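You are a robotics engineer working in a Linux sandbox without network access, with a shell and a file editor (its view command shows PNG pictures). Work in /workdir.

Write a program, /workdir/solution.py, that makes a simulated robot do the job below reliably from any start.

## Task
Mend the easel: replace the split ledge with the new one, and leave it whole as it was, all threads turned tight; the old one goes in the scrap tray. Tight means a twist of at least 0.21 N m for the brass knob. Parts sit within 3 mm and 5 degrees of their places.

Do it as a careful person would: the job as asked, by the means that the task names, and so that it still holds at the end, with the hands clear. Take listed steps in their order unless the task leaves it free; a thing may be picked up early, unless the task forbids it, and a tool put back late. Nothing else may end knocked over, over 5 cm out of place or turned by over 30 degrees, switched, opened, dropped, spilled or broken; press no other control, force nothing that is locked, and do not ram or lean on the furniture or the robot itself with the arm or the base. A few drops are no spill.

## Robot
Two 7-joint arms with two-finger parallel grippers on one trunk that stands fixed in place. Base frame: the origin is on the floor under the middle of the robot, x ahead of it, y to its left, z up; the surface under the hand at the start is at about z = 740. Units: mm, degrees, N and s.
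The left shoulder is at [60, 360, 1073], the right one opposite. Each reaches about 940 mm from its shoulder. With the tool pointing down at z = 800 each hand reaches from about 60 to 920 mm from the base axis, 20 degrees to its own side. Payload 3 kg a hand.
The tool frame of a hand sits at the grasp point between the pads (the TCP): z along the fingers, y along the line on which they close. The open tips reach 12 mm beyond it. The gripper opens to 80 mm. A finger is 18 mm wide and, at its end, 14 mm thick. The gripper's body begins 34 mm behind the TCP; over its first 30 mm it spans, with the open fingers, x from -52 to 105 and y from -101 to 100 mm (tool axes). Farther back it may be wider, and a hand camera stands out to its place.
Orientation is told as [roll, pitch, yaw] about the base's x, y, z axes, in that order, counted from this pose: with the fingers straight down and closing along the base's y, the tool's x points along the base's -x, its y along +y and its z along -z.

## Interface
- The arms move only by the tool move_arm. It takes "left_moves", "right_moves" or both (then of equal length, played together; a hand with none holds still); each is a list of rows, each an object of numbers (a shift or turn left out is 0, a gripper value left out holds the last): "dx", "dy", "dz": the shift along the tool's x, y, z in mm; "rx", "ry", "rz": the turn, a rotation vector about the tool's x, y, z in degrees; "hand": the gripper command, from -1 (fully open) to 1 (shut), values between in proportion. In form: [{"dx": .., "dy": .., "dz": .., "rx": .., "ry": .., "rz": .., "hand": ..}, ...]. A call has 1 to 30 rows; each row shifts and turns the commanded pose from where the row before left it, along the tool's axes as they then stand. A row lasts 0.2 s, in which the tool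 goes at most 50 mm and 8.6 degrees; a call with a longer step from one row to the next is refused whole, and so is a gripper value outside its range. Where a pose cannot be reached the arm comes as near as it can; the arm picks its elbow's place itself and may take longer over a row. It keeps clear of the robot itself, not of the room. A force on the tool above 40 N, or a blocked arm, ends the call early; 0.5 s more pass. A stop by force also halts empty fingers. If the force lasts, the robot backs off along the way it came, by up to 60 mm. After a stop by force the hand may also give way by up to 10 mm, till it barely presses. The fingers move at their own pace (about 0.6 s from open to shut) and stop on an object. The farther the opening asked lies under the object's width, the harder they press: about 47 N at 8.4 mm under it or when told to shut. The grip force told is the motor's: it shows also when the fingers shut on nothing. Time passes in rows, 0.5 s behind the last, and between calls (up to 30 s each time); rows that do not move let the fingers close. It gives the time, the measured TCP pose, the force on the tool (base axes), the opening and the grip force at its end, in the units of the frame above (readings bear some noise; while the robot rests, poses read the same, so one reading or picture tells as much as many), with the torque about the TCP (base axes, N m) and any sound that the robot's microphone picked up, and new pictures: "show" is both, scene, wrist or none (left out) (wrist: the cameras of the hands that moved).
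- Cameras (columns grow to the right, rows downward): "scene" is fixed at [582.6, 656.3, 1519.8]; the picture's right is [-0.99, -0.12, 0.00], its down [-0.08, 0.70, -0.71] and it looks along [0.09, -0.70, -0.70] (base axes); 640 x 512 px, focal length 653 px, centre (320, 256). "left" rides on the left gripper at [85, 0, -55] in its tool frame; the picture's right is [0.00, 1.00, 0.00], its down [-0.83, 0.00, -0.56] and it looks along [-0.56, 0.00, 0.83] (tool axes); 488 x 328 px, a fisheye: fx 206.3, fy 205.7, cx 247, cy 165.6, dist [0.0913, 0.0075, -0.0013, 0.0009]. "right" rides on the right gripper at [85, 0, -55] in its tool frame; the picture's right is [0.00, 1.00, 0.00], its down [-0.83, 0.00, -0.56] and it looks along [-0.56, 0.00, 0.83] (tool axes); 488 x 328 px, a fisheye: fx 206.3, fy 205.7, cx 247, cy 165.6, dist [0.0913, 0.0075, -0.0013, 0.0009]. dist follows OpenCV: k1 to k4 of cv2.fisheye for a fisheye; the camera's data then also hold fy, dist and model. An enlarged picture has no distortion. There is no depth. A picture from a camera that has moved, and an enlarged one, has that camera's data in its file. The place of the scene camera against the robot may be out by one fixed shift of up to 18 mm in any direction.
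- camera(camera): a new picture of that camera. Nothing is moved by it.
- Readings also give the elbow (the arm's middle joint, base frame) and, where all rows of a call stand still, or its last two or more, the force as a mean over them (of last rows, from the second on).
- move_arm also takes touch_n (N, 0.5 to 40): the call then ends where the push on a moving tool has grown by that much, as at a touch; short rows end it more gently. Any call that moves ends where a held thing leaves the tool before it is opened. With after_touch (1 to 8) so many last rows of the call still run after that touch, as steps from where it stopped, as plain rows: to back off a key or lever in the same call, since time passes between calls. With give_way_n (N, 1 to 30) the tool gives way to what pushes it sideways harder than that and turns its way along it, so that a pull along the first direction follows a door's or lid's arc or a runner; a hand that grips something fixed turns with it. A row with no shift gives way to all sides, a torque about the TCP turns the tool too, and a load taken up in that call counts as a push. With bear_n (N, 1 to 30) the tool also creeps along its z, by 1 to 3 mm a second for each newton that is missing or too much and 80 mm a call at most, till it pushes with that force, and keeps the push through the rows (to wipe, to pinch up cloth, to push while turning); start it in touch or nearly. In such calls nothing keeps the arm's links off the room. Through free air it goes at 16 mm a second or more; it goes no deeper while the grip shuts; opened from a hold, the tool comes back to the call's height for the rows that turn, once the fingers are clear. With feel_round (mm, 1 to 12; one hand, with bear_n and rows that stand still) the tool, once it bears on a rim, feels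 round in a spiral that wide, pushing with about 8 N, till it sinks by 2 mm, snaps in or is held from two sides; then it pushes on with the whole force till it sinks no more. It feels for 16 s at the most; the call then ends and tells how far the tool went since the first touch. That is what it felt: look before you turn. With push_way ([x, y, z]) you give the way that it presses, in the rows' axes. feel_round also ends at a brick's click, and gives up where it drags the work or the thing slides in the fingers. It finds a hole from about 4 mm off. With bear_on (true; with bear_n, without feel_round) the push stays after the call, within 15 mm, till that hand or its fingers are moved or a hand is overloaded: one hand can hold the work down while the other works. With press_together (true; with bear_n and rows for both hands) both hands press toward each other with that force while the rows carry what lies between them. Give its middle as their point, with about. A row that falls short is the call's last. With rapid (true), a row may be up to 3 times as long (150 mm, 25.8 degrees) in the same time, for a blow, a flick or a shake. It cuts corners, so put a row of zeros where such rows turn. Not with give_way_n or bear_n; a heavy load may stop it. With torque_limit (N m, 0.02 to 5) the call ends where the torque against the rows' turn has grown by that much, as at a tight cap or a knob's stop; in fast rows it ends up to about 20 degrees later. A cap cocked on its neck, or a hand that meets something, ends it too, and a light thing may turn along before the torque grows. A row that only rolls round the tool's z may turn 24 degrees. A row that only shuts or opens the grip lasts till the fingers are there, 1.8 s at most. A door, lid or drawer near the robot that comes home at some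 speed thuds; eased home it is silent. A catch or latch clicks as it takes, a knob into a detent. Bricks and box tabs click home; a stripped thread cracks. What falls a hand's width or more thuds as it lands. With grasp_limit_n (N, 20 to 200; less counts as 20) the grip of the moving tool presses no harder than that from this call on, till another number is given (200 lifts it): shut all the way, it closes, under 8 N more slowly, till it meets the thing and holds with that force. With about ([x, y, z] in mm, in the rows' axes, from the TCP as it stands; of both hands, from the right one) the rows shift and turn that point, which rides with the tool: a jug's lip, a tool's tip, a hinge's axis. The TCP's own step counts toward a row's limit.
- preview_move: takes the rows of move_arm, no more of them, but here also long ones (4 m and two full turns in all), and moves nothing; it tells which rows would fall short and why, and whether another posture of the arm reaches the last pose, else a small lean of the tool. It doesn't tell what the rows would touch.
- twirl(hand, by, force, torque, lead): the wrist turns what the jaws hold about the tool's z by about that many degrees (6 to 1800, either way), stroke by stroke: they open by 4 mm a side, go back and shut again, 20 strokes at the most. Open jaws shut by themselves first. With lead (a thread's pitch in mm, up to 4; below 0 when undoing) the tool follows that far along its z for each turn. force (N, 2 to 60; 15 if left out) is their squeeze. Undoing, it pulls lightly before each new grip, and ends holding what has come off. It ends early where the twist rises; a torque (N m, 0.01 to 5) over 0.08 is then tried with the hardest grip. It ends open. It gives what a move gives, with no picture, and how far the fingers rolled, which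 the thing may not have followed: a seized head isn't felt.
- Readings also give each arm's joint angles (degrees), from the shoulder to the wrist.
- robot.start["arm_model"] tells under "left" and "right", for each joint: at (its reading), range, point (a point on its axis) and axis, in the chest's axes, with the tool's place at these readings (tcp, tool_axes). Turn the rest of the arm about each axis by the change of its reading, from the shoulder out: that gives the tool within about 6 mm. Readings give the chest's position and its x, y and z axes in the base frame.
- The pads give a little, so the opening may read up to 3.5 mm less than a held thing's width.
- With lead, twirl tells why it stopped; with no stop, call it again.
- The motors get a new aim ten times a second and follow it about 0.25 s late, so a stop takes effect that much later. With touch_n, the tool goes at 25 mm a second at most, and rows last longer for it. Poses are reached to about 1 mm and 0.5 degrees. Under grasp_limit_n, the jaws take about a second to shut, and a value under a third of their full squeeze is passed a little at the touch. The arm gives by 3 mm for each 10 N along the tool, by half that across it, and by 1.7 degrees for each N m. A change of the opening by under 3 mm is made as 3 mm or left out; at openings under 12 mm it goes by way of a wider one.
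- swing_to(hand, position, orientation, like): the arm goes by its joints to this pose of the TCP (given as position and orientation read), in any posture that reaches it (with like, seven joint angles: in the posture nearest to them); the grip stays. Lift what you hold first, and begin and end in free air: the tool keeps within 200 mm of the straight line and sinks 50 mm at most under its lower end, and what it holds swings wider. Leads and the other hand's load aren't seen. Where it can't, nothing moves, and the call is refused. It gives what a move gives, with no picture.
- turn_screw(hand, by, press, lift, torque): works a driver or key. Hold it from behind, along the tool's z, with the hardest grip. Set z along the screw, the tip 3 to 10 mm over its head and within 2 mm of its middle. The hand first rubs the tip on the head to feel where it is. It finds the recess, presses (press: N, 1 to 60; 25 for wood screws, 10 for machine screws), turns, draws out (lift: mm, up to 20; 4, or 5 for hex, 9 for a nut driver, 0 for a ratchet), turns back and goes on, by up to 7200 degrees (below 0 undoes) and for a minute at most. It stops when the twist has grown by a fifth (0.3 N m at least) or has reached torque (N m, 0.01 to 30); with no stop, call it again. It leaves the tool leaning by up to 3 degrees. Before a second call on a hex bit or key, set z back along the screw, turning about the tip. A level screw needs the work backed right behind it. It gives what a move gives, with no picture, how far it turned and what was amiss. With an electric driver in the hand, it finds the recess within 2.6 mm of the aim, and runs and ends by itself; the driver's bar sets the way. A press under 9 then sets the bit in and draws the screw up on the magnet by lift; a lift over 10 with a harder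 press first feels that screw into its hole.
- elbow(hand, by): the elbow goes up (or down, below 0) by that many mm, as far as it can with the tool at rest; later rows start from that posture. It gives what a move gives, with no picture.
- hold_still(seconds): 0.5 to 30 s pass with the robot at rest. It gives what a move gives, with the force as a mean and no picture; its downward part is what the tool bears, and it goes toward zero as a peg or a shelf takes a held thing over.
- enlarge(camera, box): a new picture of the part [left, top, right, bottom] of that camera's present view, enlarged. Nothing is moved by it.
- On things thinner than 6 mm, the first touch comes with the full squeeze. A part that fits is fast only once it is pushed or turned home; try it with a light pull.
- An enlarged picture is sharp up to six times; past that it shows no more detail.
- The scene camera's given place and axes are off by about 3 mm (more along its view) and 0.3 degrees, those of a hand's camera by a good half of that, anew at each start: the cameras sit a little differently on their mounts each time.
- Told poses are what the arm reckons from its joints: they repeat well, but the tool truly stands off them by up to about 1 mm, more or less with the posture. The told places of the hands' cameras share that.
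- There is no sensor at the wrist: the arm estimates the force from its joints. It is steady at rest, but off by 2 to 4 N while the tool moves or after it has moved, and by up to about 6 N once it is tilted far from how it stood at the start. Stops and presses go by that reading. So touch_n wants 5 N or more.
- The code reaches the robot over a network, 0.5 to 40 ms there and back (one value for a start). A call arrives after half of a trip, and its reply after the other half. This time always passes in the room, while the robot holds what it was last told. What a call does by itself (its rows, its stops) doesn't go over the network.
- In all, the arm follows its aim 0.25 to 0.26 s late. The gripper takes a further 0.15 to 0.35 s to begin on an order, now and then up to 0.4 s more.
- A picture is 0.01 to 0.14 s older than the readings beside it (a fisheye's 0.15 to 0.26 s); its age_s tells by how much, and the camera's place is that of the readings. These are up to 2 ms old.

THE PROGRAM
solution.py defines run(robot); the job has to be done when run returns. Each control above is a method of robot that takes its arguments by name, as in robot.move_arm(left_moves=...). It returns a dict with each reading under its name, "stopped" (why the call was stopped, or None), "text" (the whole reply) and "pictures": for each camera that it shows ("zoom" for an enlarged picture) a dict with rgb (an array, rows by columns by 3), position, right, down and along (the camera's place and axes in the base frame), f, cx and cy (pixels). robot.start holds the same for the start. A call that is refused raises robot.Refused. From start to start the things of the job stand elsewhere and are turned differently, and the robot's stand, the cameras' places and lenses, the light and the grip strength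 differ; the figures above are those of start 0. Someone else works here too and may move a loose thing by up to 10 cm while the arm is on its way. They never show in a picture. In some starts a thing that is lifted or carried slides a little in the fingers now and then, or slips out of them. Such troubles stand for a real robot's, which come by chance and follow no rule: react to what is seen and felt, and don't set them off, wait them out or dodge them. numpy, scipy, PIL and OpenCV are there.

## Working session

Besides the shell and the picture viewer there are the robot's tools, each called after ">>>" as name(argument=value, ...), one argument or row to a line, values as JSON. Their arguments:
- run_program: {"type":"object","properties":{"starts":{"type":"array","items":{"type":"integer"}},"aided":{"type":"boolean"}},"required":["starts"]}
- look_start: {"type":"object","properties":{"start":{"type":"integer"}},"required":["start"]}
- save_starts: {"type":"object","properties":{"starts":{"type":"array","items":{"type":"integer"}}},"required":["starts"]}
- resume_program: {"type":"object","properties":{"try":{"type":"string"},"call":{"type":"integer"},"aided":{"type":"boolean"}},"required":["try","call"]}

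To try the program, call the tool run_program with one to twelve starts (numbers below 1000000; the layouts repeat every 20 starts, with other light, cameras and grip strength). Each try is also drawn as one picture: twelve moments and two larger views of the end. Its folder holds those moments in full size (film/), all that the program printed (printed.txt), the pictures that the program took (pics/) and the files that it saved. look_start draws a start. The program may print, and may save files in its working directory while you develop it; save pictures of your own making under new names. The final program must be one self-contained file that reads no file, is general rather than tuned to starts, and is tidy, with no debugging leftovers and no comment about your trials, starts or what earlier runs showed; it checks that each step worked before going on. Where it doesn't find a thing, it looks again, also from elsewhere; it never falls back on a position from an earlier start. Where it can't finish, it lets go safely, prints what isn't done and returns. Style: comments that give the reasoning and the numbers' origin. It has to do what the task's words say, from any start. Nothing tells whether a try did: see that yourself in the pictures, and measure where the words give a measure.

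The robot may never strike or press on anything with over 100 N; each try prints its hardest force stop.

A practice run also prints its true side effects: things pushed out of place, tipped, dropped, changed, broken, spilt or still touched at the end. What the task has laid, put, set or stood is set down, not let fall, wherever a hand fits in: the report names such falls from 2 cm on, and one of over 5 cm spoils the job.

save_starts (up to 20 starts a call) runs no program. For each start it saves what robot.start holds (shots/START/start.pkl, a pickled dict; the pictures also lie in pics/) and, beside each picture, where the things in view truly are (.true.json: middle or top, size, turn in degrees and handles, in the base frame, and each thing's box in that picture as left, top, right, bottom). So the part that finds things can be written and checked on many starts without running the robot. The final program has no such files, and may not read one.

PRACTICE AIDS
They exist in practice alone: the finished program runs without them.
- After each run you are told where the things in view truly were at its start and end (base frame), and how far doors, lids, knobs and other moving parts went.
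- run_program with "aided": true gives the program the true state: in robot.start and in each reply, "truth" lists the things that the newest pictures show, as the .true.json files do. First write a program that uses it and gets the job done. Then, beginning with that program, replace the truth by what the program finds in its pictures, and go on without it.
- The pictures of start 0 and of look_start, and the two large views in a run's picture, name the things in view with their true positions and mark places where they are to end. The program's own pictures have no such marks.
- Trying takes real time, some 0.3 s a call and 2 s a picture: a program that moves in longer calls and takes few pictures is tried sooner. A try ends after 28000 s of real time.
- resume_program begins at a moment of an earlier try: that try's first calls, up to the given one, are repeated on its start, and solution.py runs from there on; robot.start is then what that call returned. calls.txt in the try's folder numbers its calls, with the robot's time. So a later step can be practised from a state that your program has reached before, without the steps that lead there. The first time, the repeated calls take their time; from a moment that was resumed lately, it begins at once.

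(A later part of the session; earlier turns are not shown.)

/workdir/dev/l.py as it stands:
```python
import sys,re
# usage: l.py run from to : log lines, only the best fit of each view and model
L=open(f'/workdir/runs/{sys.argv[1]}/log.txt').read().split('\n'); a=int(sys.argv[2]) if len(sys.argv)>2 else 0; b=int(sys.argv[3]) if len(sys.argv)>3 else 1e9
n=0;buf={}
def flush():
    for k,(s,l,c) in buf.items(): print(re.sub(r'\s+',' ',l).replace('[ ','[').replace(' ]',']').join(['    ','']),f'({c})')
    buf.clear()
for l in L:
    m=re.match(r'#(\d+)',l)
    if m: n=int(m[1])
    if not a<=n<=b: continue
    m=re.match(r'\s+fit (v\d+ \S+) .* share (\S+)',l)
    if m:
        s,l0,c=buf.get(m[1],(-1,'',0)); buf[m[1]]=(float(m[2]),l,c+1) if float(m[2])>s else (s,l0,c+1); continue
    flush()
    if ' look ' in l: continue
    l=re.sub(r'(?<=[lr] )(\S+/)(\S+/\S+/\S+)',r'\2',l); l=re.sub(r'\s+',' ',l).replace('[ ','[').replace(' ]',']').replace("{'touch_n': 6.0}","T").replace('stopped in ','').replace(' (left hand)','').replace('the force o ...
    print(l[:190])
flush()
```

>>> run_program(
  starts=[3,6,9,11,12,13,16,17],
)

```text
start 3: the program ran to its end; ended at 1249 s after 750 calls; force stops 0; side effects: none; picture: runs/024_start3/film.png
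truly, at the start (base frame, mm): new ledge middle [751.0, 223.0, 760.0], turned -116.0 degrees; little canvas middle [653.0, 35.0, 844.0], turned -90.0 degrees; canvas holder middle [661.0, 35.0, 892.0], turned -90.0 degrees; crown bar middle [672.0, 35.0, 927.0], turned -90.0 degrees; brass knob middle [672.0, 90.0, 945.0], turned -90.0 degrees; brass knob middle [672.0, -20.0, 945.0], turned -90.0 degrees; split ledge middle [661.0, 35.0, 796.0], turned -90.0 degrees; easel scrap top [567.0, -200.0, 753.0], turned -90.0 degrees; scrap tray middle [567.0, -200.0, 763.0], turned -90.0 degrees
truly, at the end (base frame, mm): new ledge middle [658.0, 32.0, 796.0], turned -92.0 degrees; little canvas middle [650.0, 34.0, 844.0], turned -92.0 degrees; canvas holder middle [658.0, 32.0, 892.0], turned -92.0 degrees; crown bar middle [668.0, 31.0, 927.0], turned -92.0 degrees; brass knob middle [670.0, 86.0, 945.0], turned 127.0 degrees; brass knob middle [666.0, -24.0, 945.0], turned 139.0 degrees; split ledge middle [571.0, -202.0, 764.0], turned -91.0 degrees; easel scrap top [567.0, -200.0, 753.0], turned -90.0 degrees; scrap tray middle [567.0, -200.0, 763.0], turned -90.0 degrees; easel foot middle [663.0, 31.0, 845.0], turned -92.0 degrees; shirt tray middle [922.0, 555.0, 785.0], turned -90.0 degrees; yellow shirt middle [924.0, 559.0, 776.0], its own corners (two of the hem, then the upper outer ends) [[819.0, 544.0, 746.0], [908.0, 519.0, 746.0], [993.0, 498.0, 752.0], [853.0, 615.0, 745.0]], the middle of its top edge [1025.0, 609.0, 752.0], 21% lying open; repair job board middle [627.0, 35.0, 744.0], turned -90.0 degrees; leaflet middle [976.0, -19.0, 873.0], turned -97.0 degrees
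twist 0.03(24) 0.22(22) 0.39(8)
twist 0.23(22) 0.21(8)
The easel is mended, and the split ledge lies in the scrap tray.
real 1657 cpu 135 calls 750 offs [0.1, 0.7, 0.2, 0.8]

start 6: the program ran to its end; ended at 1372 s after 853 calls; force stops 0; side effects: none; picture: runs/024_start6/film.png
truly, at the start (base frame, mm): new ledge middle [666.0, 206.0, 760.0], turned 137.0 degrees; little canvas middle [553.0, -15.0, 844.0], turned -90.0 degrees; canvas holder middle [561.0, -15.0, 892.0], turned -90.0 degrees; crown bar middle [572.0, -15.0, 927.0], turned -90.0 degrees; brass knob middle [572.0, 40.0, 945.0], turned -90.0 degrees; brass knob middle [572.0, -70.0, 945.0], turned -90.0 degrees; split ledge middle [561.0, -15.0, 796.0], turned -90.0 degrees; easel scrap top [467.0, -250.0, 753.0], turned -90.0 degrees
truly, at the end (base frame, mm): new ledge middle [565.0, -20.0, 796.0], turned -93.0 degrees; little canvas middle [557.0, -20.0, 844.0], turned -93.0 degrees; canvas holder middle [566.0, -19.0, 892.0], turned -93.0 degrees; crown bar middle [576.0, -20.0, 927.0], turned -94.0 degrees; brass knob middle [579.0, 35.0, 945.0], turned 131.0 degrees; brass knob middle [573.0, -75.0, 945.0], turned -44.0 degrees; split ledge middle [473.0, -253.0, 764.0], turned -90.0 degrees; easel scrap top [467.0, -251.0, 753.0], turned -90.0 degrees; scrap tray middle [467.0, -251.0, 763.0], turned -90.0 degrees; easel foot middle [571.0, -19.0, 845.0], turned -93.0 degrees; shirt tray middle [822.0, 505.0, 785.0], turned -90.0 degrees; yellow shirt middle [824.0, 509.0, 776.0], its own corners (two of the hem, then the upper outer ends) [[719.0, 494.0, 746.0], [807.0, 469.0, 746.0], [893.0, 448.0, 752.0], [753.0, 565.0, 745.0]], the middle of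 its top edge [925.0, 560.0, 752.0], 21% lying open; repair job board middle [527.0, -16.0, 744.0], turned -90.0 degrees; leaflet middle [899.0, -54.0, 873.0], turned -88.0 degrees
twist 0.18(24) 0.33(8)
Trying again: the left knob was no longer where it had been seen.
twist 0.29(8) 0.23(8)
twist -0.00(24) 0.15(24) 0.24(8) 0.23(8)
The easel is mended, and the split ledge lies in the scrap tray.
real 1762 cpu 136 calls 853 offs [0.3, 0.9, 0.3, 0.6]

start 9: the program ran to its end; ended at 1371 s after 841 calls; force stops 0; side effects: none; picture: runs/024_start9/film.png
truly, at the start (base frame, mm): new ledge middle [623.0, 250.0, 760.0], turned -45.0 degrees; little canvas middle [503.0, 35.0, 844.0], turned -90.0 degrees; canvas holder middle [511.0, 35.0, 892.0], turned -90.0 degrees; crown bar middle [522.0, 35.0, 927.0], turned -90.0 degrees; brass knob middle [522.0, 90.0, 945.0], turned -90.0 degrees; brass knob middle [522.0, -20.0, 945.0], turned -90.0 degrees; split ledge middle [511.0, 35.0, 796.0], turned -90.0 degrees; easel scrap top [417.0, -200.0, 753.0], turned -90.0 degrees; scrap tray middle [417.0, -200.0, 763.0], turned -90.0 degrees; easel foot middle [517.0, 35.0, 845.0], turned -90.0 degrees; repair job board middle [477.0, 35.0, 744.0], turned -90.0 degrees
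truly, at the end (base frame, mm): new ledge middle [509.0, 39.0, 796.0], turned -90.0 degrees; little canvas middle [501.0, 39.0, 844.0], turned -90.0 degrees; canvas holder middle [509.0, 39.0, 892.0], turned -90.0 degrees; crown bar middle [520.0, 38.0, 927.0], turned -91.0 degrees; brass knob middle [520.0, 93.0, 945.0], turned 135.0 degrees; brass knob middle [520.0, -17.0, 945.0], turned 141.0 degrees; split ledge middle [419.0, -197.0, 764.0], turned -89.0 degrees; easel scrap top [417.0, -199.0, 753.0], turned -90.0 degrees; scrap tray middle [417.0, -199.0, 763.0], turned -90.0 degrees; easel foot middle [515.0, 38.0, 845.0], turned -90.0 degrees; shirt tray middle [772.0, 555.0, 785.0], turned -90.0 degrees; yellow shirt middle [774.0, 559.0, 776.0], its own corners (two of the hem, then the upper outer ends) [[669.0, 544.0, 746.0], [758.0, 519.0, 746.0], [843.0, 498.0, 752.0], [703.0, 615.0, 745.0]], the middle of its top edge [875.0, 609.0, 752.0], 21% lying open; repair job board middle [477.0, 36.0, 744.0], turned -90.0 degrees; leaflet middle [857.0, -35.0, 873.0], turned -104.0 degrees
Trying again: the split ledge met something on its way down.
twist 0.01(24) 0.19(24) 0.38(8) 0.22(8)
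twist 0.04(24) 0.09(24) 0.34(8) 0.32(8)
The easel is mended, and the split ledge lies in the scrap tray.
real 1837 cpu 141 calls 841 offs [0.4, 0.8, 0.4, 0.9]

start 11: the program ran to its end; ended at 1357 s after 802 calls; force stops 0; side effects: none; picture: runs/024_start11/film.png
truly, at the start (base frame, mm): new ledge middle [741.0, 216.0, 760.0], turned 23.0 degrees; little canvas middle [703.0, 35.0, 844.0], turned -90.0 degrees; canvas holder middle [711.0, 35.0, 892.0], turned -90.0 degrees; crown bar middle [722.0, 35.0, 927.0], turned -90.0 degrees; brass knob middle [722.0, 90.0, 945.0], turned -90.0 degrees; brass knob middle [722.0, -20.0, 945.0], turned -90.0 degrees; split ledge middle [711.0, 35.0, 796.0], turned -90.0 degrees; easel scrap top [617.0, -200.0, 753.0], turned -90.0 degrees; scrap tray middle [617.0, -200.0, 763.0], turned -90.0 degrees
truly, at the end (base frame, mm): new ledge middle [710.0, 34.0, 796.0], turned -92.0 degrees; little canvas middle [702.0, 34.0, 844.0], turned -92.0 degrees; canvas holder middle [711.0, 35.0, 892.0], turned -93.0 degrees; crown bar middle [722.0, 34.0, 927.0], turned -93.0 degrees; brass knob middle [724.0, 90.0, 945.0], turned -60.0 degrees; brass knob middle [719.0, -20.0, 945.0], turned 131.0 degrees; split ledge middle [621.0, -201.0, 764.0], turned -90.0 degrees; easel scrap top [617.0, -200.0, 753.0], turned -90.0 degrees; scrap tray middle [617.0, -200.0, 763.0], turned -90.0 degrees; easel foot middle [716.0, 35.0, 845.0], turned -93.0 degrees; shirt tray middle [972.0, 555.0, 785.0], turned -90.0 degrees; yellow shirt middle [974.0, 559.0, 776.0], its own corners (two of the hem, then the upper outer ends) [[869.0, 544.0, 746.0], [958.0, 519.0, 746.0], [1043.0, 498.0, 752.0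], [903.0, 615.0, 745.0]], the middle of its top edge [1075.0, 609.0, 752.0], 21% lying open; repair job board middle [677.0, 35.0, 744.0], turned -90.0 degrees; leaflet middle [1002.0, -6.0, 873.0], turned -78.0 degrees
Trying again: the split ledge met something on its way down.
Trying again: the split ledge met something on its way down.
twist
Trying again: the left knob missed its stud.
twist 0.05(24) 0.18(24) 0.33(8) 0.25(8)
twist 0.32(8) 0.26(8)
The easel is mended, and the split ledge lies in the scrap tray.
real 1824 cpu 145 calls 802 offs [0.4, 0.2, 1.2, 0.3]

start 12: the program ran to its end; ended at 1379 s after 838 calls; force stops 0; side effects: none; picture: runs/024_start12/film.png
truly, at the start (base frame, mm): new ledge middle [708.0, 229.0, 760.0], turned -152.0 degrees; little canvas middle [603.0, 35.0, 844.0], turned -90.0 degrees; canvas holder middle [611.0, 35.0, 892.0], turned -90.0 degrees; crown bar middle [622.0, 35.0, 927.0], turned -90.0 degrees; brass knob middle [622.0, 90.0, 945.0], turned -90.0 degrees; brass knob middle [622.0, -20.0, 945.0], turned -90.0 degrees; split ledge middle [611.0, 35.0, 796.0], turned -90.0 degrees; easel scrap top [517.0, -200.0, 753.0], turned -90.0 degrees
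truly, at the end (base frame, mm): new ledge middle [606.0, 38.0, 796.0], turned -93.0 degrees; little canvas middle [599.0, 40.0, 844.0], turned -93.0 degrees; canvas holder middle [606.0, 38.0, 892.0], turned -93.0 degrees; crown bar middle [616.0, 36.0, 927.0], turned -93.0 degrees; brass knob middle [620.0, 92.0, 945.0], turned 126.0 degrees; brass knob middle [613.0, -18.0, 945.0], turned 134.0 degrees; split ledge middle [519.0, -194.0, 764.0], turned -90.0 degrees; easel scrap top [517.0, -199.0, 753.0], turned -90.0 degrees; scrap tray middle [517.0, -199.0, 763.0], turned -90.0 degrees; easel foot middle [611.0, 37.0, 845.0], turned -93.0 degrees; shirt tray middle [872.0, 555.0, 785.0], turned -90.0 degrees; yellow shirt middle [874.0, 559.0, 776.0], its own corners (two of the hem, then the upper outer ends) [[769.0, 544.0, 746.0], [858.0, 519.0, 746.0], [943.0, 498.0, 752.0], [803.0, 615.0, 745.0]], the middle of its top edge [975.0, 609.0, 752.0], 21% lying open; repair job board middle [577.0, 36.0, 744.0], turned -90.0 degrees; leaflet middle [961.0, 58.0, 873.0], turned -91.0 degrees
Trying again: the split ledge met something on its way down.
twist -0.06(24) -0.03(24) 0.12(24) 0.26(8) 0.32(8)
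twist 0.19(24) 0.33(8) 0.22(8)
The easel is mended, and the split ledge lies in the scrap tray.
real 1783 cpu 143 calls 838 offs [0.8, 1.3, 0.7, 0.8]

start 13: the program ran to its end; ended at 1442 s after 863 calls; force stops 0; side effects: none; picture: runs/024_start13/film.png
truly, at the start (base frame, mm): new ledge middle [701.0, 208.0, 760.0], turned 38.0 degrees; little canvas middle [653.0, -15.0, 844.0], turned -90.0 degrees; canvas holder middle [661.0, -15.0, 892.0], turned -90.0 degrees; crown bar middle [672.0, -15.0, 927.0], turned -90.0 degrees; brass knob middle [672.0, 40.0, 945.0], turned -90.0 degrees; brass knob middle [672.0, -70.0, 945.0], turned -90.0 degrees; split ledge middle [661.0, -15.0, 796.0], turned -90.0 degrees; easel scrap top [567.0, -250.0, 753.0], turned -90.0 degrees; scrap tray middle [567.0, -250.0, 763.0], turned -90.0 degrees
truly, at the end (base frame, mm): new ledge middle [661.0, -16.0, 796.0], turned -91.0 degrees; little canvas middle [654.0, -16.0, 844.0], turned -91.0 degrees; canvas holder middle [662.0, -15.0, 892.0], turned -91.0 degrees; crown bar middle [672.0, -16.0, 927.0], turned -92.0 degrees; brass knob middle [673.0, 39.0, 945.0], turned 137.0 degrees; brass knob middle [671.0, -71.0, 945.0], turned -45.0 degrees; split ledge middle [565.0, -254.0, 764.0], turned 91.0 degrees; easel scrap top [567.0, -251.0, 753.0], turned -90.0 degrees; scrap tray middle [567.0, -251.0, 763.0], turned -90.0 degrees; easel foot middle [667.0, -16.0, 845.0], turned -91.0 degrees; shirt tray middle [922.0, 505.0, 785.0], turned -90.0 degrees; yellow shirt middle [924.0, 509.0, 776.0], its own corners (two of the hem, then the upper outer ends) [[819.0, 494.0, 746.0], [907.0, 469.0, 746.0], [993.0, 448.0, 752.0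], [853.0, 566.0, 745.0]], the middle of its top edge [1025.0, 560.0, 752.0], 21% lying open; leaflet middle [974.0, -104.0, 873.0], turned -98.0 degrees; repair job board middle [627.0, -16.0, 744.0], turned -90.0 degrees
Trying again: the crown bar slipped out of the fingers.
Trying again: the split ledge met something on its way down.
Trying again: the split ledge met something on its way down.
twist 0.04(24) 0.17(24) 0.38(8) 0.25(8)
twist
Trying again: the right knob missed its stud.
twist -0.06(24) 0.17(24) 0.29(8) 0.24(8)
The easel is mended, and the split ledge lies in the scrap tray.
real 1915 cpu 184 calls 863 offs [0.7, 1.9, 0.4, 0.3]

start 16: the program ran to its end; ended at 693 s after 370 calls; force stops 0; side effects: easel split was dropped, not set down; picture: runs/024_start16/film.png
truly, at the start (base frame, mm): new ledge middle [609.0, 200.0, 760.0], turned 90.0 degrees; little canvas middle [503.0, 35.0, 844.0], turned -90.0 degrees; canvas holder middle [511.0, 35.0, 892.0], turned -90.0 degrees; crown bar middle [522.0, 35.0, 927.0], turned -90.0 degrees; brass knob middle [522.0, 90.0, 945.0], turned -90.0 degrees; brass knob middle [522.0, -20.0, 945.0], turned -90.0 degrees; split ledge middle [511.0, 35.0, 796.0], turned -90.0 degrees; easel scrap top [417.0, -200.0, 753.0], turned -90.0 degrees; scrap tray middle [417.0, -200.0, 763.0], turned -90.0 degrees; leaflet middle [821.0, 142.0, 873.0], turned -100.0 degrees; easel foot middle [517.0, 35.0, 845.0], turned -90.0 degrees
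truly, at the end (base frame, mm): new ledge middle [609.0, 201.0, 760.0], turned 90.0 degrees; little canvas middle [362.0, 35.0, 794.0], turned -90.0 degrees; canvas holder middle [371.0, 365.0, 756.0], turned -90.0 degrees; crown bar middle [362.0, 194.0, 755.0], turned -90.0 degrees; brass knob middle [532.0, 415.0, 761.0], turned 171.0 degrees; brass knob middle [451.0, 415.0, 761.0], turned -7.0 degrees; split ledge middle [413.0, -257.0, 778.0], turned -101.0 degrees; easel scrap top [417.0, -199.0, 753.0], turned -90.0 degrees; scrap tray middle [417.0, -199.0, 763.0], turned -90.0 degrees; leaflet middle [821.0, 142.0, 873.0], turned -100.0 degrees; easel foot middle [516.0, 35.0, 845.0], turned -89.0 degrees; shirt tray middle [772.0, 555.0, 785.0], turned -90.0 degrees; yellow shirt middle [774.0, 559.0, 776.0], its own corners (two of the hem, then the upper outer ends) [[669.0, 544.0, 746.0], [758.0, 519.0, 746.0], [843.0, 498.0, 752.0], [703.0, 615.0, 745.0]], the middle of its top edge [875.0, 609.0, 752.0], 21% lying open; repair job board middle [477.0, 36.0, 744.0], turned -90.0 degrees
Trying again: the split ledge met something on its way down.
Trying again: the split ledge met something on its way down.
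Trying again: the split ledge met something on its way down.
Trying again: the split ledge slipped out of the fingers.
Trying again: the right arm stopped: stopped in row 5 (right hand): the arm was blocked (forearm on something outside); the commanded pose is now the measured one.
Stopped, as the right arm stopped: stopped in row 2 (right hand): the arm was blocked (forearm on something outside); the commanded pose is now the measured one. Not done: lay the split ledge in the scrap tray; put on the new ledge; put on the canvas; put on the canvas holder; put on the crown bar; screw the left knob tight; screw the right knob tight; take the hand clear.
real 837 cpu 105 calls 370 offs None

start 17: the program ran to its end; ended at 1340 s after 821 calls; force stops 0; side effects: none; picture: runs/024_start17/film.png
truly, at the start (base frame, mm): new ledge middle [612.0, 240.0, 760.0], turned 62.0 degrees; little canvas middle [602.0, 35.0, 844.0], turned -90.0 degrees; canvas holder middle [611.0, 35.0, 892.0], turned -90.0 degrees; crown bar middle [622.0, 35.0, 927.0], turned -90.0 degrees; brass knob middle [622.0, 90.0, 945.0], turned -90.0 degrees; brass knob middle [622.0, -20.0, 945.0], turned -90.0 degrees; split ledge middle [611.0, 35.0, 796.0], turned -90.0 degrees; easel scrap top [517.0, -200.0, 753.0], turned -90.0 degrees; scrap tray middle [517.0, -200.0, 763.0], turned -90.0 degrees
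truly, at the end (base frame, mm): new ledge middle [606.0, 37.0, 796.0], turned -95.0 degrees; little canvas middle [598.0, 38.0, 844.0], turned -95.0 degrees; canvas holder middle [606.0, 37.0, 892.0], turned -95.0 degrees; crown bar middle [616.0, 34.0, 927.0], turned -95.0 degrees; brass knob middle [620.0, 90.0, 945.0], turned 125.0 degrees; brass knob middle [612.0, -20.0, 945.0], turned 139.0 degrees; split ledge middle [515.0, -202.0, 764.0], turned 90.0 degrees; easel scrap top [517.0, -200.0, 753.0], turned -90.0 degrees; scrap tray middle [517.0, -200.0, 763.0], turned -90.0 degrees; shirt tray middle [872.0, 555.0, 785.0], turned -90.0 degrees; yellow shirt middle [874.0, 559.0, 776.0], its own corners (two of the hem, then the upper outer ends) [[768.0, 544.0, 746.0], [857.0, 519.0, 746.0], [943.0, 498.0, 752.0], [803.0, 615.0, 745.0]], the middle of its top edge [975.0, 610.0, 752.0], 21% lying open; easel foot middle [611.0, 35.0, 845.0], turned -95.0 degrees; repair job board middle [577.0, 35.0, 744.0], turned -90.0 degrees; leaflet middle [916.0, -1.0, 873.0], turned -75.0 degrees
Trying again: the split ledge met something on its way down.
Trying again: the split ledge met something on its way down.
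twist -0.04(24) 0.01(24) 0.11(24) 0.27(8) 0.22(11)
twist 0.23(22) 0.23(8)
The easel is mended, and the split ledge lies in the scrap tray.
real 1780 cpu 141 calls 821 offs [0.1, 0.6, 0.6, 0.6]
```

```bash
cd /workdir && for s in 3 6 9 11 12 13 16 17; do echo "start $s"; python3 dev/l.py 024_start$s | grep "TRAY_RIM" | cut -c1-130; done; grep -n "TRAY_RIM" runs/024_start16/log.txt | cut -c1-150 | sed -n 1,40p
```

```text
start 3
     fit v21 TRAY_RIM [565.41 -201.48 748.8] [0. 0. -1.28] share 0.65 moved [0.58 -0.51 0.] (10)
     fit v321 TRAY_RIM [565.13 -200.39 748.8] [0. 0. 0.04] share 0.86 moved [-0.29 -0.91 0.] (10)
start 6
     fit v21 TRAY_RIM [466.13 -253.36 749.4] [0. 0. 1.21] share 0.68 moved [0.2 -1.68 0.] (10)
     fit v329 TRAY_RIM [468.47 -245.27 749.4] [0. 0. -0.09] share 0.87 moved [0.36 0.08 0.] (10)
start 9
     fit v20 TRAY_RIM [415.22 -201.16 748.8] [0. 0. -1.42] share 0.63 moved [0.45 -1.31 0.] (10)
     fit v324 TRAY_RIM [415.76 -201.69 748.8] [0. 0. 0.06] share 0.84 moved [0.49 -0.58 0.] (10)
     fit v332 TRAY_RIM [415.53 -195.88 748.8] [0. 0. 0.79] share 0.87 moved [1.13 -0.21 0.] (10)
start 11
     fit v21 TRAY_RIM [620.71 -204.84 750.2] [0. 0. 0.41] share 0.92 moved [1.11 -1.38 0.] (10)
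     fit v328 TRAY_RIM [616.06 -201.15 750.2] [0. 0. -0.02] share 0.68 moved [-2.65 -0.32 0.] (10)
     fit v336 TRAY_RIM [616.5 -196.5 750.2] [0. 0. 0.04] share 0.79 moved [1.92 0.61 0.] (10)
     fit v338 TRAY_RIM [616.83 -199.61 750.2] [0. 0. 1.85] share 0.60 moved [0.25 -0.5 0.] (10)
     fit v340 TRAY_RIM [633.42 -308.31 750.2] [0. 0. -89.98] share 0.81 moved [0.84 -1.2 0.] (10)
     fit v347 TRAY_RIM [616.67 -199.66 750.2] [0. 0. -0.11] share 0.81 moved [-3.92 -0.18 0.] (10)
start 12
     fit v21 TRAY_RIM [515.66 -203.31 749.5] [0. 0. -1.62] share 0.65 moved [0.24 -0.92 0.] (10)
     fit v321 TRAY_RIM [515.11 -198.91 749.5] [0. 0. 0.23] share 0.70 moved [-0.52 -1.63 0.] (10)
     fit v329 TRAY_RIM [515.65 -192.81 749.5] [0. 0. 0.15] share 0.78 moved [1.39 -0.42 0.] (10)
start 13
     fit v21 TRAY_RIM [566.34 -254.76 749.4] [0. 0. -1.32] share 0.62 moved [0.49 -0.93 0.] (10)
     fit v23 TRAY_RIM [567.36 -253.16 749.4] [0. 0. -1.27] share 0.67 moved [-0.48 0.67 0.] (10)
     fit v334 TRAY_RIM [540.04 -193.23 749.4] [0. 0. 0.14] share 0.75 moved [0.73 0.01 0.] (10)
     fit v342 TRAY_RIM [565.82 -247.52 749.4] [0. 0. 0.06] share 0.88 moved [-4.29 0.15 0.] (10)
     fit v349 TRAY_RIM [569.81 -253.49 749.4] [-0. -0. -179.44] share 0.86 moved [0.8 -0.98 0.] (10)
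start 16
     fit v21 TRAY_RIM [415.6 -202.03 749.3] [0. 0. -1.31] share 0.70 moved [0.78 -1.58 0.] (10)
     fit v332 TRAY_RIM [418.08 -199.76 749.3] [0. 0. -0.17] share 0.86 moved [2.45 -1.77 0.] (10)
     fit v340 TRAY_RIM [412.03 -198.2 749.3] [0. 0. 2.49] share 0.55 moved [-0.92 -0.2 0.] (10)
     fit v342 TRAY_RIM [415.58 -201.39 749.3] [0. 0. 1.36] share 0.59 moved [0.63 -1.4 0.] (10)
     fit v344 TRAY_RIM [433.54 -307.26 749.3] [-0. -0. -90.07] share 0.83 moved [0.59 -1.26 0.] (10)
     fit v352 TRAY_RIM [390.8 -269.94 749.3] [0. 0. 179.92] share 0.82 moved [-0.74 1.33 0.] (10)
start 17
     fit v21 TRAY_RIM [516.8 -202.19 749.3] [0. 0. 1.35] share 0.63 moved [-0.59 0.12 0.] (10)
     fit v317 TRAY_RIM [519.03 -199.97 749.3] [0. 0. 0.2] share 0.83 moved [0.47 -1.75 0.] (10)
     fit v325 TRAY_RIM [512.79 -192.38 749.3] [0. 0. 2.31] share 0.66 moved [-0.61 -0.3 0.] (10)
     fit v332 TRAY_RIM [519.01 -201.79 749.3] [-0. -0. -179.71] share 0.86 moved [1.76 -0.73 0.] (10)
55:      fit v21 TRAY_RIM [ 415.6  -202.03  749.3 ] [ 0.    0.   -1.31] share 0.70 moved [ 0.78 -1.58  0.  ]
56:      fit v21 TRAY_RIM [ 415.83 -192.46  749.3 ] [ 0.   0.  -1.3] share 0.62 moved [1.01 1.99 0.  ]
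57:      fit v21 TRAY_RIM [ 415.64 -202.02  749.3 ] [ 0.    0.   -1.31] share 0.70 moved [0.82 4.43 0.  ]
58:      fit v21 TRAY_RIM [ 415.82 -192.45  749.3 ] [ 0.    0.   -1.31] share 0.61 moved [ 0.99 -4.    0.  ]
59:      fit v21 TRAY_RIM [ 416.24 -174.51  749.3 ] [ 0.    0.   -1.46] share 0.51 moved [-0.58  1.94  0.  ]
60:      fit v21 TRAY_RIM [ 415.62 -201.99  749.3 ] [ 0.   0.  -1.3] share 0.55 moved [0.02 0.04 0.  ]
61:      fit v21 TRAY_RIM [ 415.88 -192.46  749.3 ] [ 0.    0.   -1.29] share 0.47 moved [0.05 0.   0.  ]
62:      fit v21 TRAY_RIM [ 415.63 -201.99  749.3 ] [ 0.   0.  -1.3] share 0.56 moved [-0.01  0.03  0.  ]
63:      fit v21 TRAY_RIM [ 415.88 -192.46  749.3 ] [ 0.    0.   -1.29] share 0.47 moved [ 0.07 -0.01  0.  ]
64:      fit v21 TRAY_RIM [ 416.21 -174.47  749.3 ] [ 0.    0.   -1.51] share 0.42 moved [-0.03  0.03  0.  ]
582:      fit v332 TRAY_RIM [ 388.96 -196.    749.3 ] [0.   0.   0.02] share 0.66 moved [-0.68 -0.01  0.  ]
583:      fit v332 TRAY_RIM [ 389.   -190.45  749.3 ] [ 0.    0.   -0.09] share 0.65 moved [-0.64 -0.46  0.  ]
584:      fit v332 TRAY_RIM [ 389.02 -199.7   749.3 ] [ 0.   0.  -0.1] share 0.66 moved [-0.62  2.29  0.  ]
585:      fit v332 TRAY_RIM [ 418.08 -199.76  749.3 ] [ 0.    0.   -0.17] share 0.86 moved [ 2.45 -1.77  0.  ]
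586:      fit v332 TRAY_RIM [ 420.64 -195.38  749.3 ] [ 0.    0.   -2.11] share 0.62 moved [-1.    0.61  0.  ]
587:      fit v332 TRAY_RIM [ 388.95 -196.    749.3 ] [0.   0.   0.04] share 0.66 moved [-0.01  0.    0.  ]
588:      fit v332 TRAY_RIM [ 389.   -190.45  749.3 ] [ 0.    0.   -0.09] share 0.65 moved [0. 0. 0.]
589:      fit v332 TRAY_RIM [ 389.02 -199.7   749.3 ] [ 0.   0.  -0.1] share 0.64 moved [ 0.01 -0.    0.  ]
590:      fit v332 TRAY_RIM [ 418.37 -199.75  749.3 ] [ 0.    0.   -0.16] share 0.75 moved [0.29 0.01 0.  ]
591:      fit v332 TRAY_RIM [ 420.19 -195.01  749.3 ] [ 0.    0.   -1.68] share 0.58 moved [-0.45  0.37  0.  ]
607:      fit v340 TRAY_RIM [ 419.48 -198.05  749.3 ] [ 0.    0.   -2.67] share 0.43 moved [ 0.54 -0.05  0.  ]
608:      fit v340 TRAY_RIM [ 397.65 -255.    749.3 ] [  0.     0.   -89.97] share 0.44 moved [ 0.71 -1.    0.  ]
609:      fit v340 TRAY_RIM [ 412.03 -198.2   749.3 ] [0.   0.   2.49] share 0.55 moved [-0.92 -0.2   0.  ]
610:      fit v340 TRAY_RIM [ 397.56 -248.51  749.3 ] [  0.     0.   -89.98] share 0.41 moved [ 0.62 -0.51  0.  ]
611:      fit v340 TRAY_RIM [ 419.42 -192.01  749.3 ] [ 0.    0.   -2.59] share 0.53 moved [ 0.47 -0.02  0.  ]
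612:      fit v340 TRAY_RIM [ 419.37 -198.05  749.3 ] [ 0.    0.   -2.64] share 0.34 moved [-0.11 -0.    0.  ]
613:      fit v340 TRAY_RIM [ 397.65 -255.    749.3 ] [  0.     0.   -89.97] share 0.42 moved [-0.01 -0.    0.  ]
614:      fit v340 TRAY_RIM [ 412.08 -198.19  749.3 ] [0.   0.   2.45] share 0.48 moved [0.05 0.01 0.  ]
615:      fit v340 TRAY_RIM [ 397.58 -248.51  749.3 ] [  0.     0.   -89.99] share 0.41 moved [0.02 0.   0.  ]
616:      fit v340 TRAY_RIM [ 419.24 -191.99  749.3 ] [ 0.    0.   -2.55] share 0.39 moved [-0.18  0.02  0.  ]
619:      fit v342 TRAY_RIM [ 415.58 -201.39  749.3 ] [0.   0.   1.36] share 0.59 moved [ 0.63 -1.4   0.  ]
620:      fit v342 TRAY_RIM [ 415.31 -188.26  749.3 ] [0.   0.   1.38] share 0.50 moved [ 0.36 -0.26  0.  ]
621:      fit v342 TRAY_RIM [ 415.5  -196.77  749.3 ] [0.   0.   1.38] share 0.55 moved [ 0.55 -2.77  0.  ]
622:      fit v342 TRAY_RIM [ 415.59 -201.42  749.3 ] [0.   0.   1.38] share 0.59 moved [0.65 4.58 0.  ]
623:      fit v342 TRAY_RIM [ 415.17 -183.54  749.3 ] [0.   0.   1.38] share 0.46 moved [ 0.22 -1.54  0.  ]
624:      fit v342 TRAY_RIM [ 415.58 -201.42  749.3 ] [0.   0.   1.36] share 0.47 moved [-0.   -0.03  0.  ]
625:      fit v342 TRAY_RIM [ 415.28 -188.24  749.3 ] [0.   0.   1.35] share 0.40 moved [-0.03  0.02  0.  ]
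626:      fit v342 TRAY_RIM [ 415.48 -196.77  749.3 ] [0.   0.   1.36] share 0.42 moved [-0.02  0.    0.  ]
627:      fit v342 TRAY_RIM [ 415.57 -201.41  749.3 ] [0.   0.   1.36] share 0.47 moved [-0.02  0.    0.  ]
628:      fit v342 TRAY_RIM [ 415.16 -183.58  749.3 ] [0.   0.   1.36] share 0.37 moved [-0.01 -0.04  0.  ]
```

```bash
cd /workdir && python3 dev/l.py 024_start16 325 372; cd dev; K=0.9 python3 f.py 3 024_start16 332 340 342 344 352 024_start13 334
```

```text
#325 583s r pick/reach_round/move T [500.4 29.1 811.2] [-0.2 0.1 90.6] F[0.1 0. 1.7] Tz -0.07 w48.0 g0.1 q7 -29 
#326 584s r pick/clasp/set_fingers [501. 28.9 811.2] [-0.4 0.1 91.] F[-0.4 -1.2 3.2] Tz -0.12 w29.3 g42.8 q7 -29 
#327 591s r draw_off/feel_to/move T [500.5 28.5 955.] [-0.2 0.1 90.9] F[-0.3 0.7 -2.2] Tz -0.04 w29.3 g43.0 q7 -38 
#328 592s r draw_off/feel_to/move T [500.6 28.9 975.3] [-0.2 0.1 90.9] F[-0.3 -0.1 -2.5] Tz -0.08 w29.3 g43.1 q7 -39 
#329 594s r withdraw/rise/move [500.8 29. 991.2] [-0.2 0.1 91.] F[0. -0.7 -1.9] Tz -0.1 w29.3 g43.1 q7 -40 
#330 596s r go/travel/move [414.6 -201.6 991.7] [0. 0. 90.1] F[-0.2 0.2 -1.5] Tz 0.0 w29.3 g43.6 q7 -79 
#331 597s r go/travel/move [415.7 -202. 964.4] [0.1 0.1 89.7] F[-0.3 -1.1 -2.4] Tz -0.05 w29.3 g43.2 q7 -78 
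     fit v332 TRAY_RIM [418.08 -199.76 749.3] [0. 0. -0.17] share 0.86 moved [2.45 -1.77 0.] (10)
#333 601s r go/travel/move [384.4 -203.7 826.2] [-0.1 0. 90.1] F[-1.6 -1.8 -1.2] Tz -0.29 w29.3 g43.3 q7 -59 
== see_load right
     fit v334 LEDGE [404.56 -195.59 798.43] [0.34 -0.1 0.1] share 0.76 moved [0.12 0.08 -0.18] (1)
 ends v334 LEDGE 0.84
 ends v334 LEDGE 0.84
 in hand [0.08 -0.12 0.86] [0. -0.34 0.]
#335 604s r set_down/feel_to/move T [384. -204.4 790.] [-0.1 0. 90.1] F[0.9 -1.1 -1.2] Tz -0.1 w29.3 g43.2 q7 -42 
#336 605s r set_down/feel_to/move T [383. -203.8 788.9] [0. 0.6 90.] F[0.8 0.8 0.9] Tz -0.09 w29.3 g43.5 q7 -41 STOP row 3 (right hand): touch; the commanded pose now l 
#337 606s r set_down/feel_to/move T [383.2 -203.7 788.8] [0.3 0.6 90.2] F[-0.2 0.1 0.6] Tz -0.11 w29.3 g42.7 q7 -42 STOP row 3 (right hand): touch; the commanded pose now l 
!! scrap Setback('the split ledge met something on its way down')
#338 607s r withdraw/rise/move [384.6 -204.1 827.7] [0.2 0.6 90.2] F[-1.3 -0.4 -1.6] Tz -0.27 w29.3 g43.3 q7 -58 
== scrap split ledge
#339 609s r go/travel/move [388.2 -196.4 964.5] [0.1 -0.4 89.9] F[-0.1 -0.3 -2.3] Tz -0.14 w29.3 g42.8 q7 -79 
     fit v340 TRAY_RIM [412.03 -198.2 749.3] [0. 0. 2.49] share 0.55 moved [-0.92 -0.2 0.] (10)
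#341 614s r go/travel/move [389.1 -196. 964.6] [0.2 0.2 179.8] F[-0.3 -0.5 -0.1] Tz -0.05 w29.3 g42.9 q7 -160 
     fit v342 TRAY_RIM [415.58 -201.39 749.3] [0. 0. 1.36] share 0.59 moved [0.63 -1.4 0.] (10)
#343 621s r go/travel/move [389.5 -195.9 964.4] [0. 0.2 0.2] F[0.2 0.3 -1.7] Tz -0.1 w29.0 g43.3 q7 2 
     fit v344 TRAY_RIM [433.54 -307.26 749.3] [-0. -0. -90.07] share 0.83 moved [0.59 -1.26 0.] (10)
#345 625s r go/travel/move [425.5 -301.9 827.8] [-0.2 0.2 0.] F[0.7 -0.1 -1.8] Tz -0.12 w29.0 g42.9 q7 22 
== see_load right
     fit v346 LEDGE [431.66 -321.8 794.57] [-2.32 2.01 -89.99] share 0.71 moved [1.14 0.32 -4.78] (37)
 ends v346 LEDGE 0.90
 in hand [0.51 0.22 5.94] [0. 2.56 0.]
#347 628s r set_down/feel_to/move T [426.5 -302.9 808.8] [0.4 -2.8 0.] F[-0.7 -1.1 0.4] Tz 0.04 w29.0 g42.4 q7 37 STOP row 7 (right hand): touch; the commanded pose now l 
#348 630s r set_down/feel_to/move T [425.1 -302.5 808.1] [0.1 -2.3 0.] F[-1. -0.4 -0.5] Tz -0.03 w29.0 g43.4 q7 36 STOP row 3 (right hand): touch; the commanded pose now l 
!! scrap Setback('the split ledge met something on its way down')
#349 631s r withdraw/rise/move [425.6 -302.6 833.] [-0.4 -2.3 -0.5] F[1. -0.4 -2.6] Tz -0.2 w29.0 g43.2 q7 22 
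== scrap split ledge
#350 632s r go/travel/move [425.1 -302.1 836.2] [-0.4 -2.3 -0.5] F[1.5 -2.6 -1.4] Tz -0.2 w29.0 g43.7 q7 19 
#351 635s r go/travel/move [433.5 -295. 964.4] [0. -0.2 89.9] F[-0.8 -1.1 -1.6] Tz -0.07 w29.0 g42.8 q7 -95 
     fit v352 TRAY_RIM [390.8 -269.94 749.3] [0. 0. 179.92] share 0.82 moved [-0.74 1.33 0.] (10)
#353 642s r go/travel/move [395.7 -261.9 835.3] [0.1 -2.5 -89.5] F[2.3 -1.2 -2.] Tz 0.08 w29.0 g42.6 q7 69 
#354 643s r go/travel/move [395.5 -262.3 832.5] [0.1 -2.5 -90.3] F[0.9 -0.4 -2.6] Tz 0.08 w29.0 g43.2 q7 69 
== see_load right
     fit v355 LEDGE [374.9 -269.32 800.8] [-0.16 0.15 179.7] share 0.83 moved [-0.84 0.61 1.3] (1)
 ends v355 LEDGE 0.88
 ends v355 LEDGE 0.88
 in hand [1.13 -0.62 4.63] [0. 2.4 -0.]
#356 646s r set_down/feel_to/move T [396.7 -263.3 807.8] [0.1 -2.5 -90.4] F[0.9 -0.7 -0.2] Tz -0.25 w29.0 g43.3 q7 65 STOP row 8 (right hand): touch; the commanded pose now l 
#357 647s r set_down/feel_to/move T [396.4 -261.9 797.4] [-0.3 -2.7 -89.8] F[0.4 0.2 -0.2] Tz -0.03 w29.0 g42.8 q7 62 STOP row 5 (right hand): touch; the commanded pose now l 
#358 648s r set_down/feel_to/move T [397.1 -263.1 797.3] [0. -2.7 -90.1] F[1.2 -1.9 0.5] Tz -0.08 w29.0 g43.2 q7 62 STOP row 3 (right hand): touch; the commanded pose now l 
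!! scrap Setback('the split ledge met something on its way down')
#359 649s r withdraw/rise/move [396.8 -263.4 831.3] [0. -2.6 -90.2] F[-0.9 -1.1 -2.4] Tz -0.05 w29.0 g43.1 q7 70 
== scrap split ledge
#360 651s r go/travel/move [397.5 -263. 834.5] [0. -2.7 -90.1] F[-0.8 -0.6 -1.4] Tz -0.14 w29.0 g42.8 q7 70 
#361 656s r go/travel/move [391.2 -269.2 957.] [0.3 -0.2 80.4] F[-1.1 -0.2 -1.2] Tz -0.14 w0.0 g29.7 q7 -82 STOP row 22 (right hand): the held thing left the tool; the commanded pose is now 
!! scrap Setback('the split ledge slipped out of the fingers')
#362 657s r back_off/set_fingers [391.3 -269.2 956.9] [0.3 -0.2 80.4] F[-0.8 -0.2 -1.1] Tz -0.16 w18.0 g0.0 q7 -82 
== scrap split ledge
#363 658s r go/travel/move [411.6 -267. 964.4] [0. 0.2 90.] F[0.3 -0.4 -0.7] Tz -0.14 w18.0 g0.1 q7 -89 
     fit v364 LEDGE [439.4 -234.12 749.3] [-0. -0. -179.92] share 0.47 moved [-0.94 0.72 0.] (10)
#365 667s r go/travel/move [461.8 -224.9 844.7] [-0.2 0.2 -89.9] F[-1. -1.7 -1.] Tz 0.08 w18.0 g0.1 q7 81 
     fit v366 LEDGE [445.83 -235. 742.71] [-11.55 4.3 179.53] share 0.42 moved [0.41 -0.29 1.27] (5)
 ends v366 LEDGE 0.10
#367 684s r go/travel/move [398. -279.5 846.6] [-0.3 -0.1 79.7] F[-0.9 -0.7 -0.3] Tz -0.06 w18.0 g0.0 q7 -49 
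     fit v368 LEDGE [428.65 -244.76 750.44] [0.39 -0.98 -9.81] share 0.36 moved [-0.2 -0.76 0.99] (5)
#369 692s r go/travel/move [400.9 -276.3 875.7] [0. 0.4 105.3] F[-1. -1.1 -0.9] Tz -0.21 w18.0 g0.0 q7 -65 STOP row 5 (right hand): the arm was blocked (forearm on something outside); the co
!! scrap Setback('the right arm stopped: row 5 (right hand): the arm was blocked (forearm on something outside); the commanded pose is now the measured one')
== scrap split ledge
#370 693s r go/travel/move [399.6 -276.5 877.2] [0.3 0.9 105.1] F[-0.6 -0.3 -0.6] Tz -0.15 w18.0 g0.1 q7 -66 STOP row 2 (right hand): the arm was blocked (forearm on something outside); the 
!! scrap Setback('the right arm stopped: row 2 (right hand): the arm was blocked (forearm on something outside); the commanded pose is now the measured one')

(878, 1317, 3)
```

View /workdir/dev/m.png

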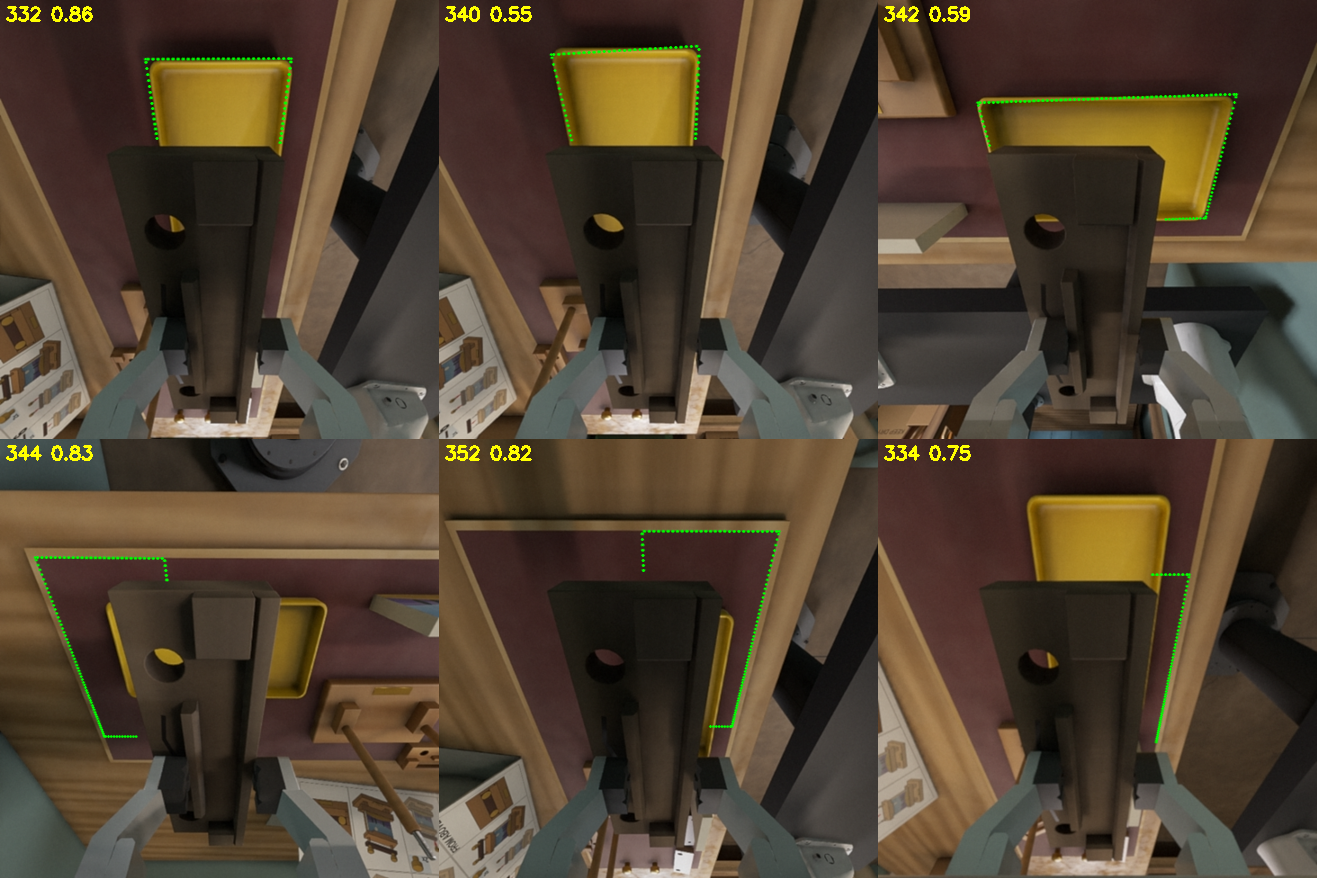

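```bash
cd /workdir/dev && K=0.5 python3 f.py 5 024_start3 21 024_start6 21 024_start9 20 024_start11 21 024_start12 21 024_start13 21 024_start16 21 024_start17 21 021_start1 21 021_start2 21 021_start10 21 021_start15 21 021_start18 21 021_start19 21 2>&1 | tail -3; grep -h "find_tray" ../runs/021_start{1,2,10,15,18,19}/log.txt | grep look
```

```text
(732, 1220, 3)
#21 look left [117, 3, 374, 261] survey/find_tray/guesses/hunt/overview/look
#22 look left [174, 56, 316, 198] survey/find_tray/examine/look
#23 look left [168, 56, 310, 198] survey/find_tray/examine/look
#25 look left [129, 3, 382, 256] survey/find_tray/guesses/hunt/overview/look
#26 look left [165, 49, 315, 199] survey/find_tray/examine/look
#27 look left [169, 50, 319, 200] survey/find_tray/examine/look
#29 look left [144, 3, 424, 283] survey/find_tray/guesses/hunt/overview/look
#30 look left [202, 25, 368, 192] survey/find_tray/examine/look
#331 look right [146, 3, 349, 206] scrap/find_tray/examine/look
#21 look left [119, 3, 376, 260] survey/find_tray/guesses/hunt/overview/look
#22 look left [173, 55, 316, 198] survey/find_tray/examine/look
#335 look right [145, 3, 347, 205] scrap/find_tray/examine/look
#21 look left [121, 5, 370, 255] survey/find_tray/guesses/hunt/overview/look
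#22 look left [179, 85, 309, 215] survey/find_tray/examine/look
#23 look left [175, 85, 305, 214] survey/find_tray/examine/look
#25 look left [66, 3, 317, 255] survey/find_tray/guesses/hunt/overview/look
#26 look left [87, 9, 249, 171] survey/find_tray/examine/look
#325 look right [146, 3, 349, 206] scrap/find_tray/examine/look
#21 look left [116, 3, 375, 261] survey/find_tray/guesses/hunt/overview/look
#22 look left [169, 54, 311, 197] survey/find_tray/examine/look
#23 look left [171, 57, 313, 198] survey/find_tray/examine/look
#25 look left [128, 3, 382, 257] survey/find_tray/guesses/hunt/overview/look
#26 look left [166, 48, 316, 197] survey/find_tray/examine/look
#27 look left [168, 48, 318, 198] survey/find_tray/examine/look
#29 look left [151, 3, 426, 278] survey/find_tray/guesses/hunt/overview/look
#30 look left [202, 19, 370, 188] survey/find_tray/examine/look
#338 look right [146, 3, 347, 204] scrap/find_tray/examine/look
#21 look left [122, 7, 370, 255] survey/find_tray/guesses/hunt/overview/look
#22 look left [176, 86, 305, 215] survey/find_tray/examine/look
#23 look left [181, 86, 310, 215] survey/find_tray/examine/look
#25 look left [90, 3, 361, 274] survey/find_tray/guesses/hunt/overview/look
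#26 look left [137, 63, 281, 207] survey/find_tray/examine/look
#27 look left [136, 66, 279, 208] survey/find_tray/examine/look
#29 look left [175, 3, 427, 255] survey/find_tray/guesses/hunt/overview/look
#30 look left [245, 14, 404, 174] survey/find_tray/examine/look
#338 look right [147, 3, 349, 205] scrap/find_tray/examine/look
#21 look left [117, 3, 375, 261] survey/find_tray/guesses/hunt/overview/look
#22 look left [171, 53, 315, 196] survey/find_tray/examine/look
#23 look left [172, 55, 314, 198] survey/find_tray/examine/look
#25 look left [126, 3, 381, 257] survey/find_tray/guesses/hunt/overview/look
#26 look left [167, 50, 316, 198] survey/find_tray/examine/look
#27 look left [170, 50, 318, 199] survey/find_tray/examine/look
#29 look left [145, 3, 424, 282] survey/find_tray/guesses/hunt/overview/look
#30 look left [202, 22, 369, 189] survey/find_tray/examine/look
#325 look right [144, 3, 346, 205] scrap/find_tray/examine/look
```

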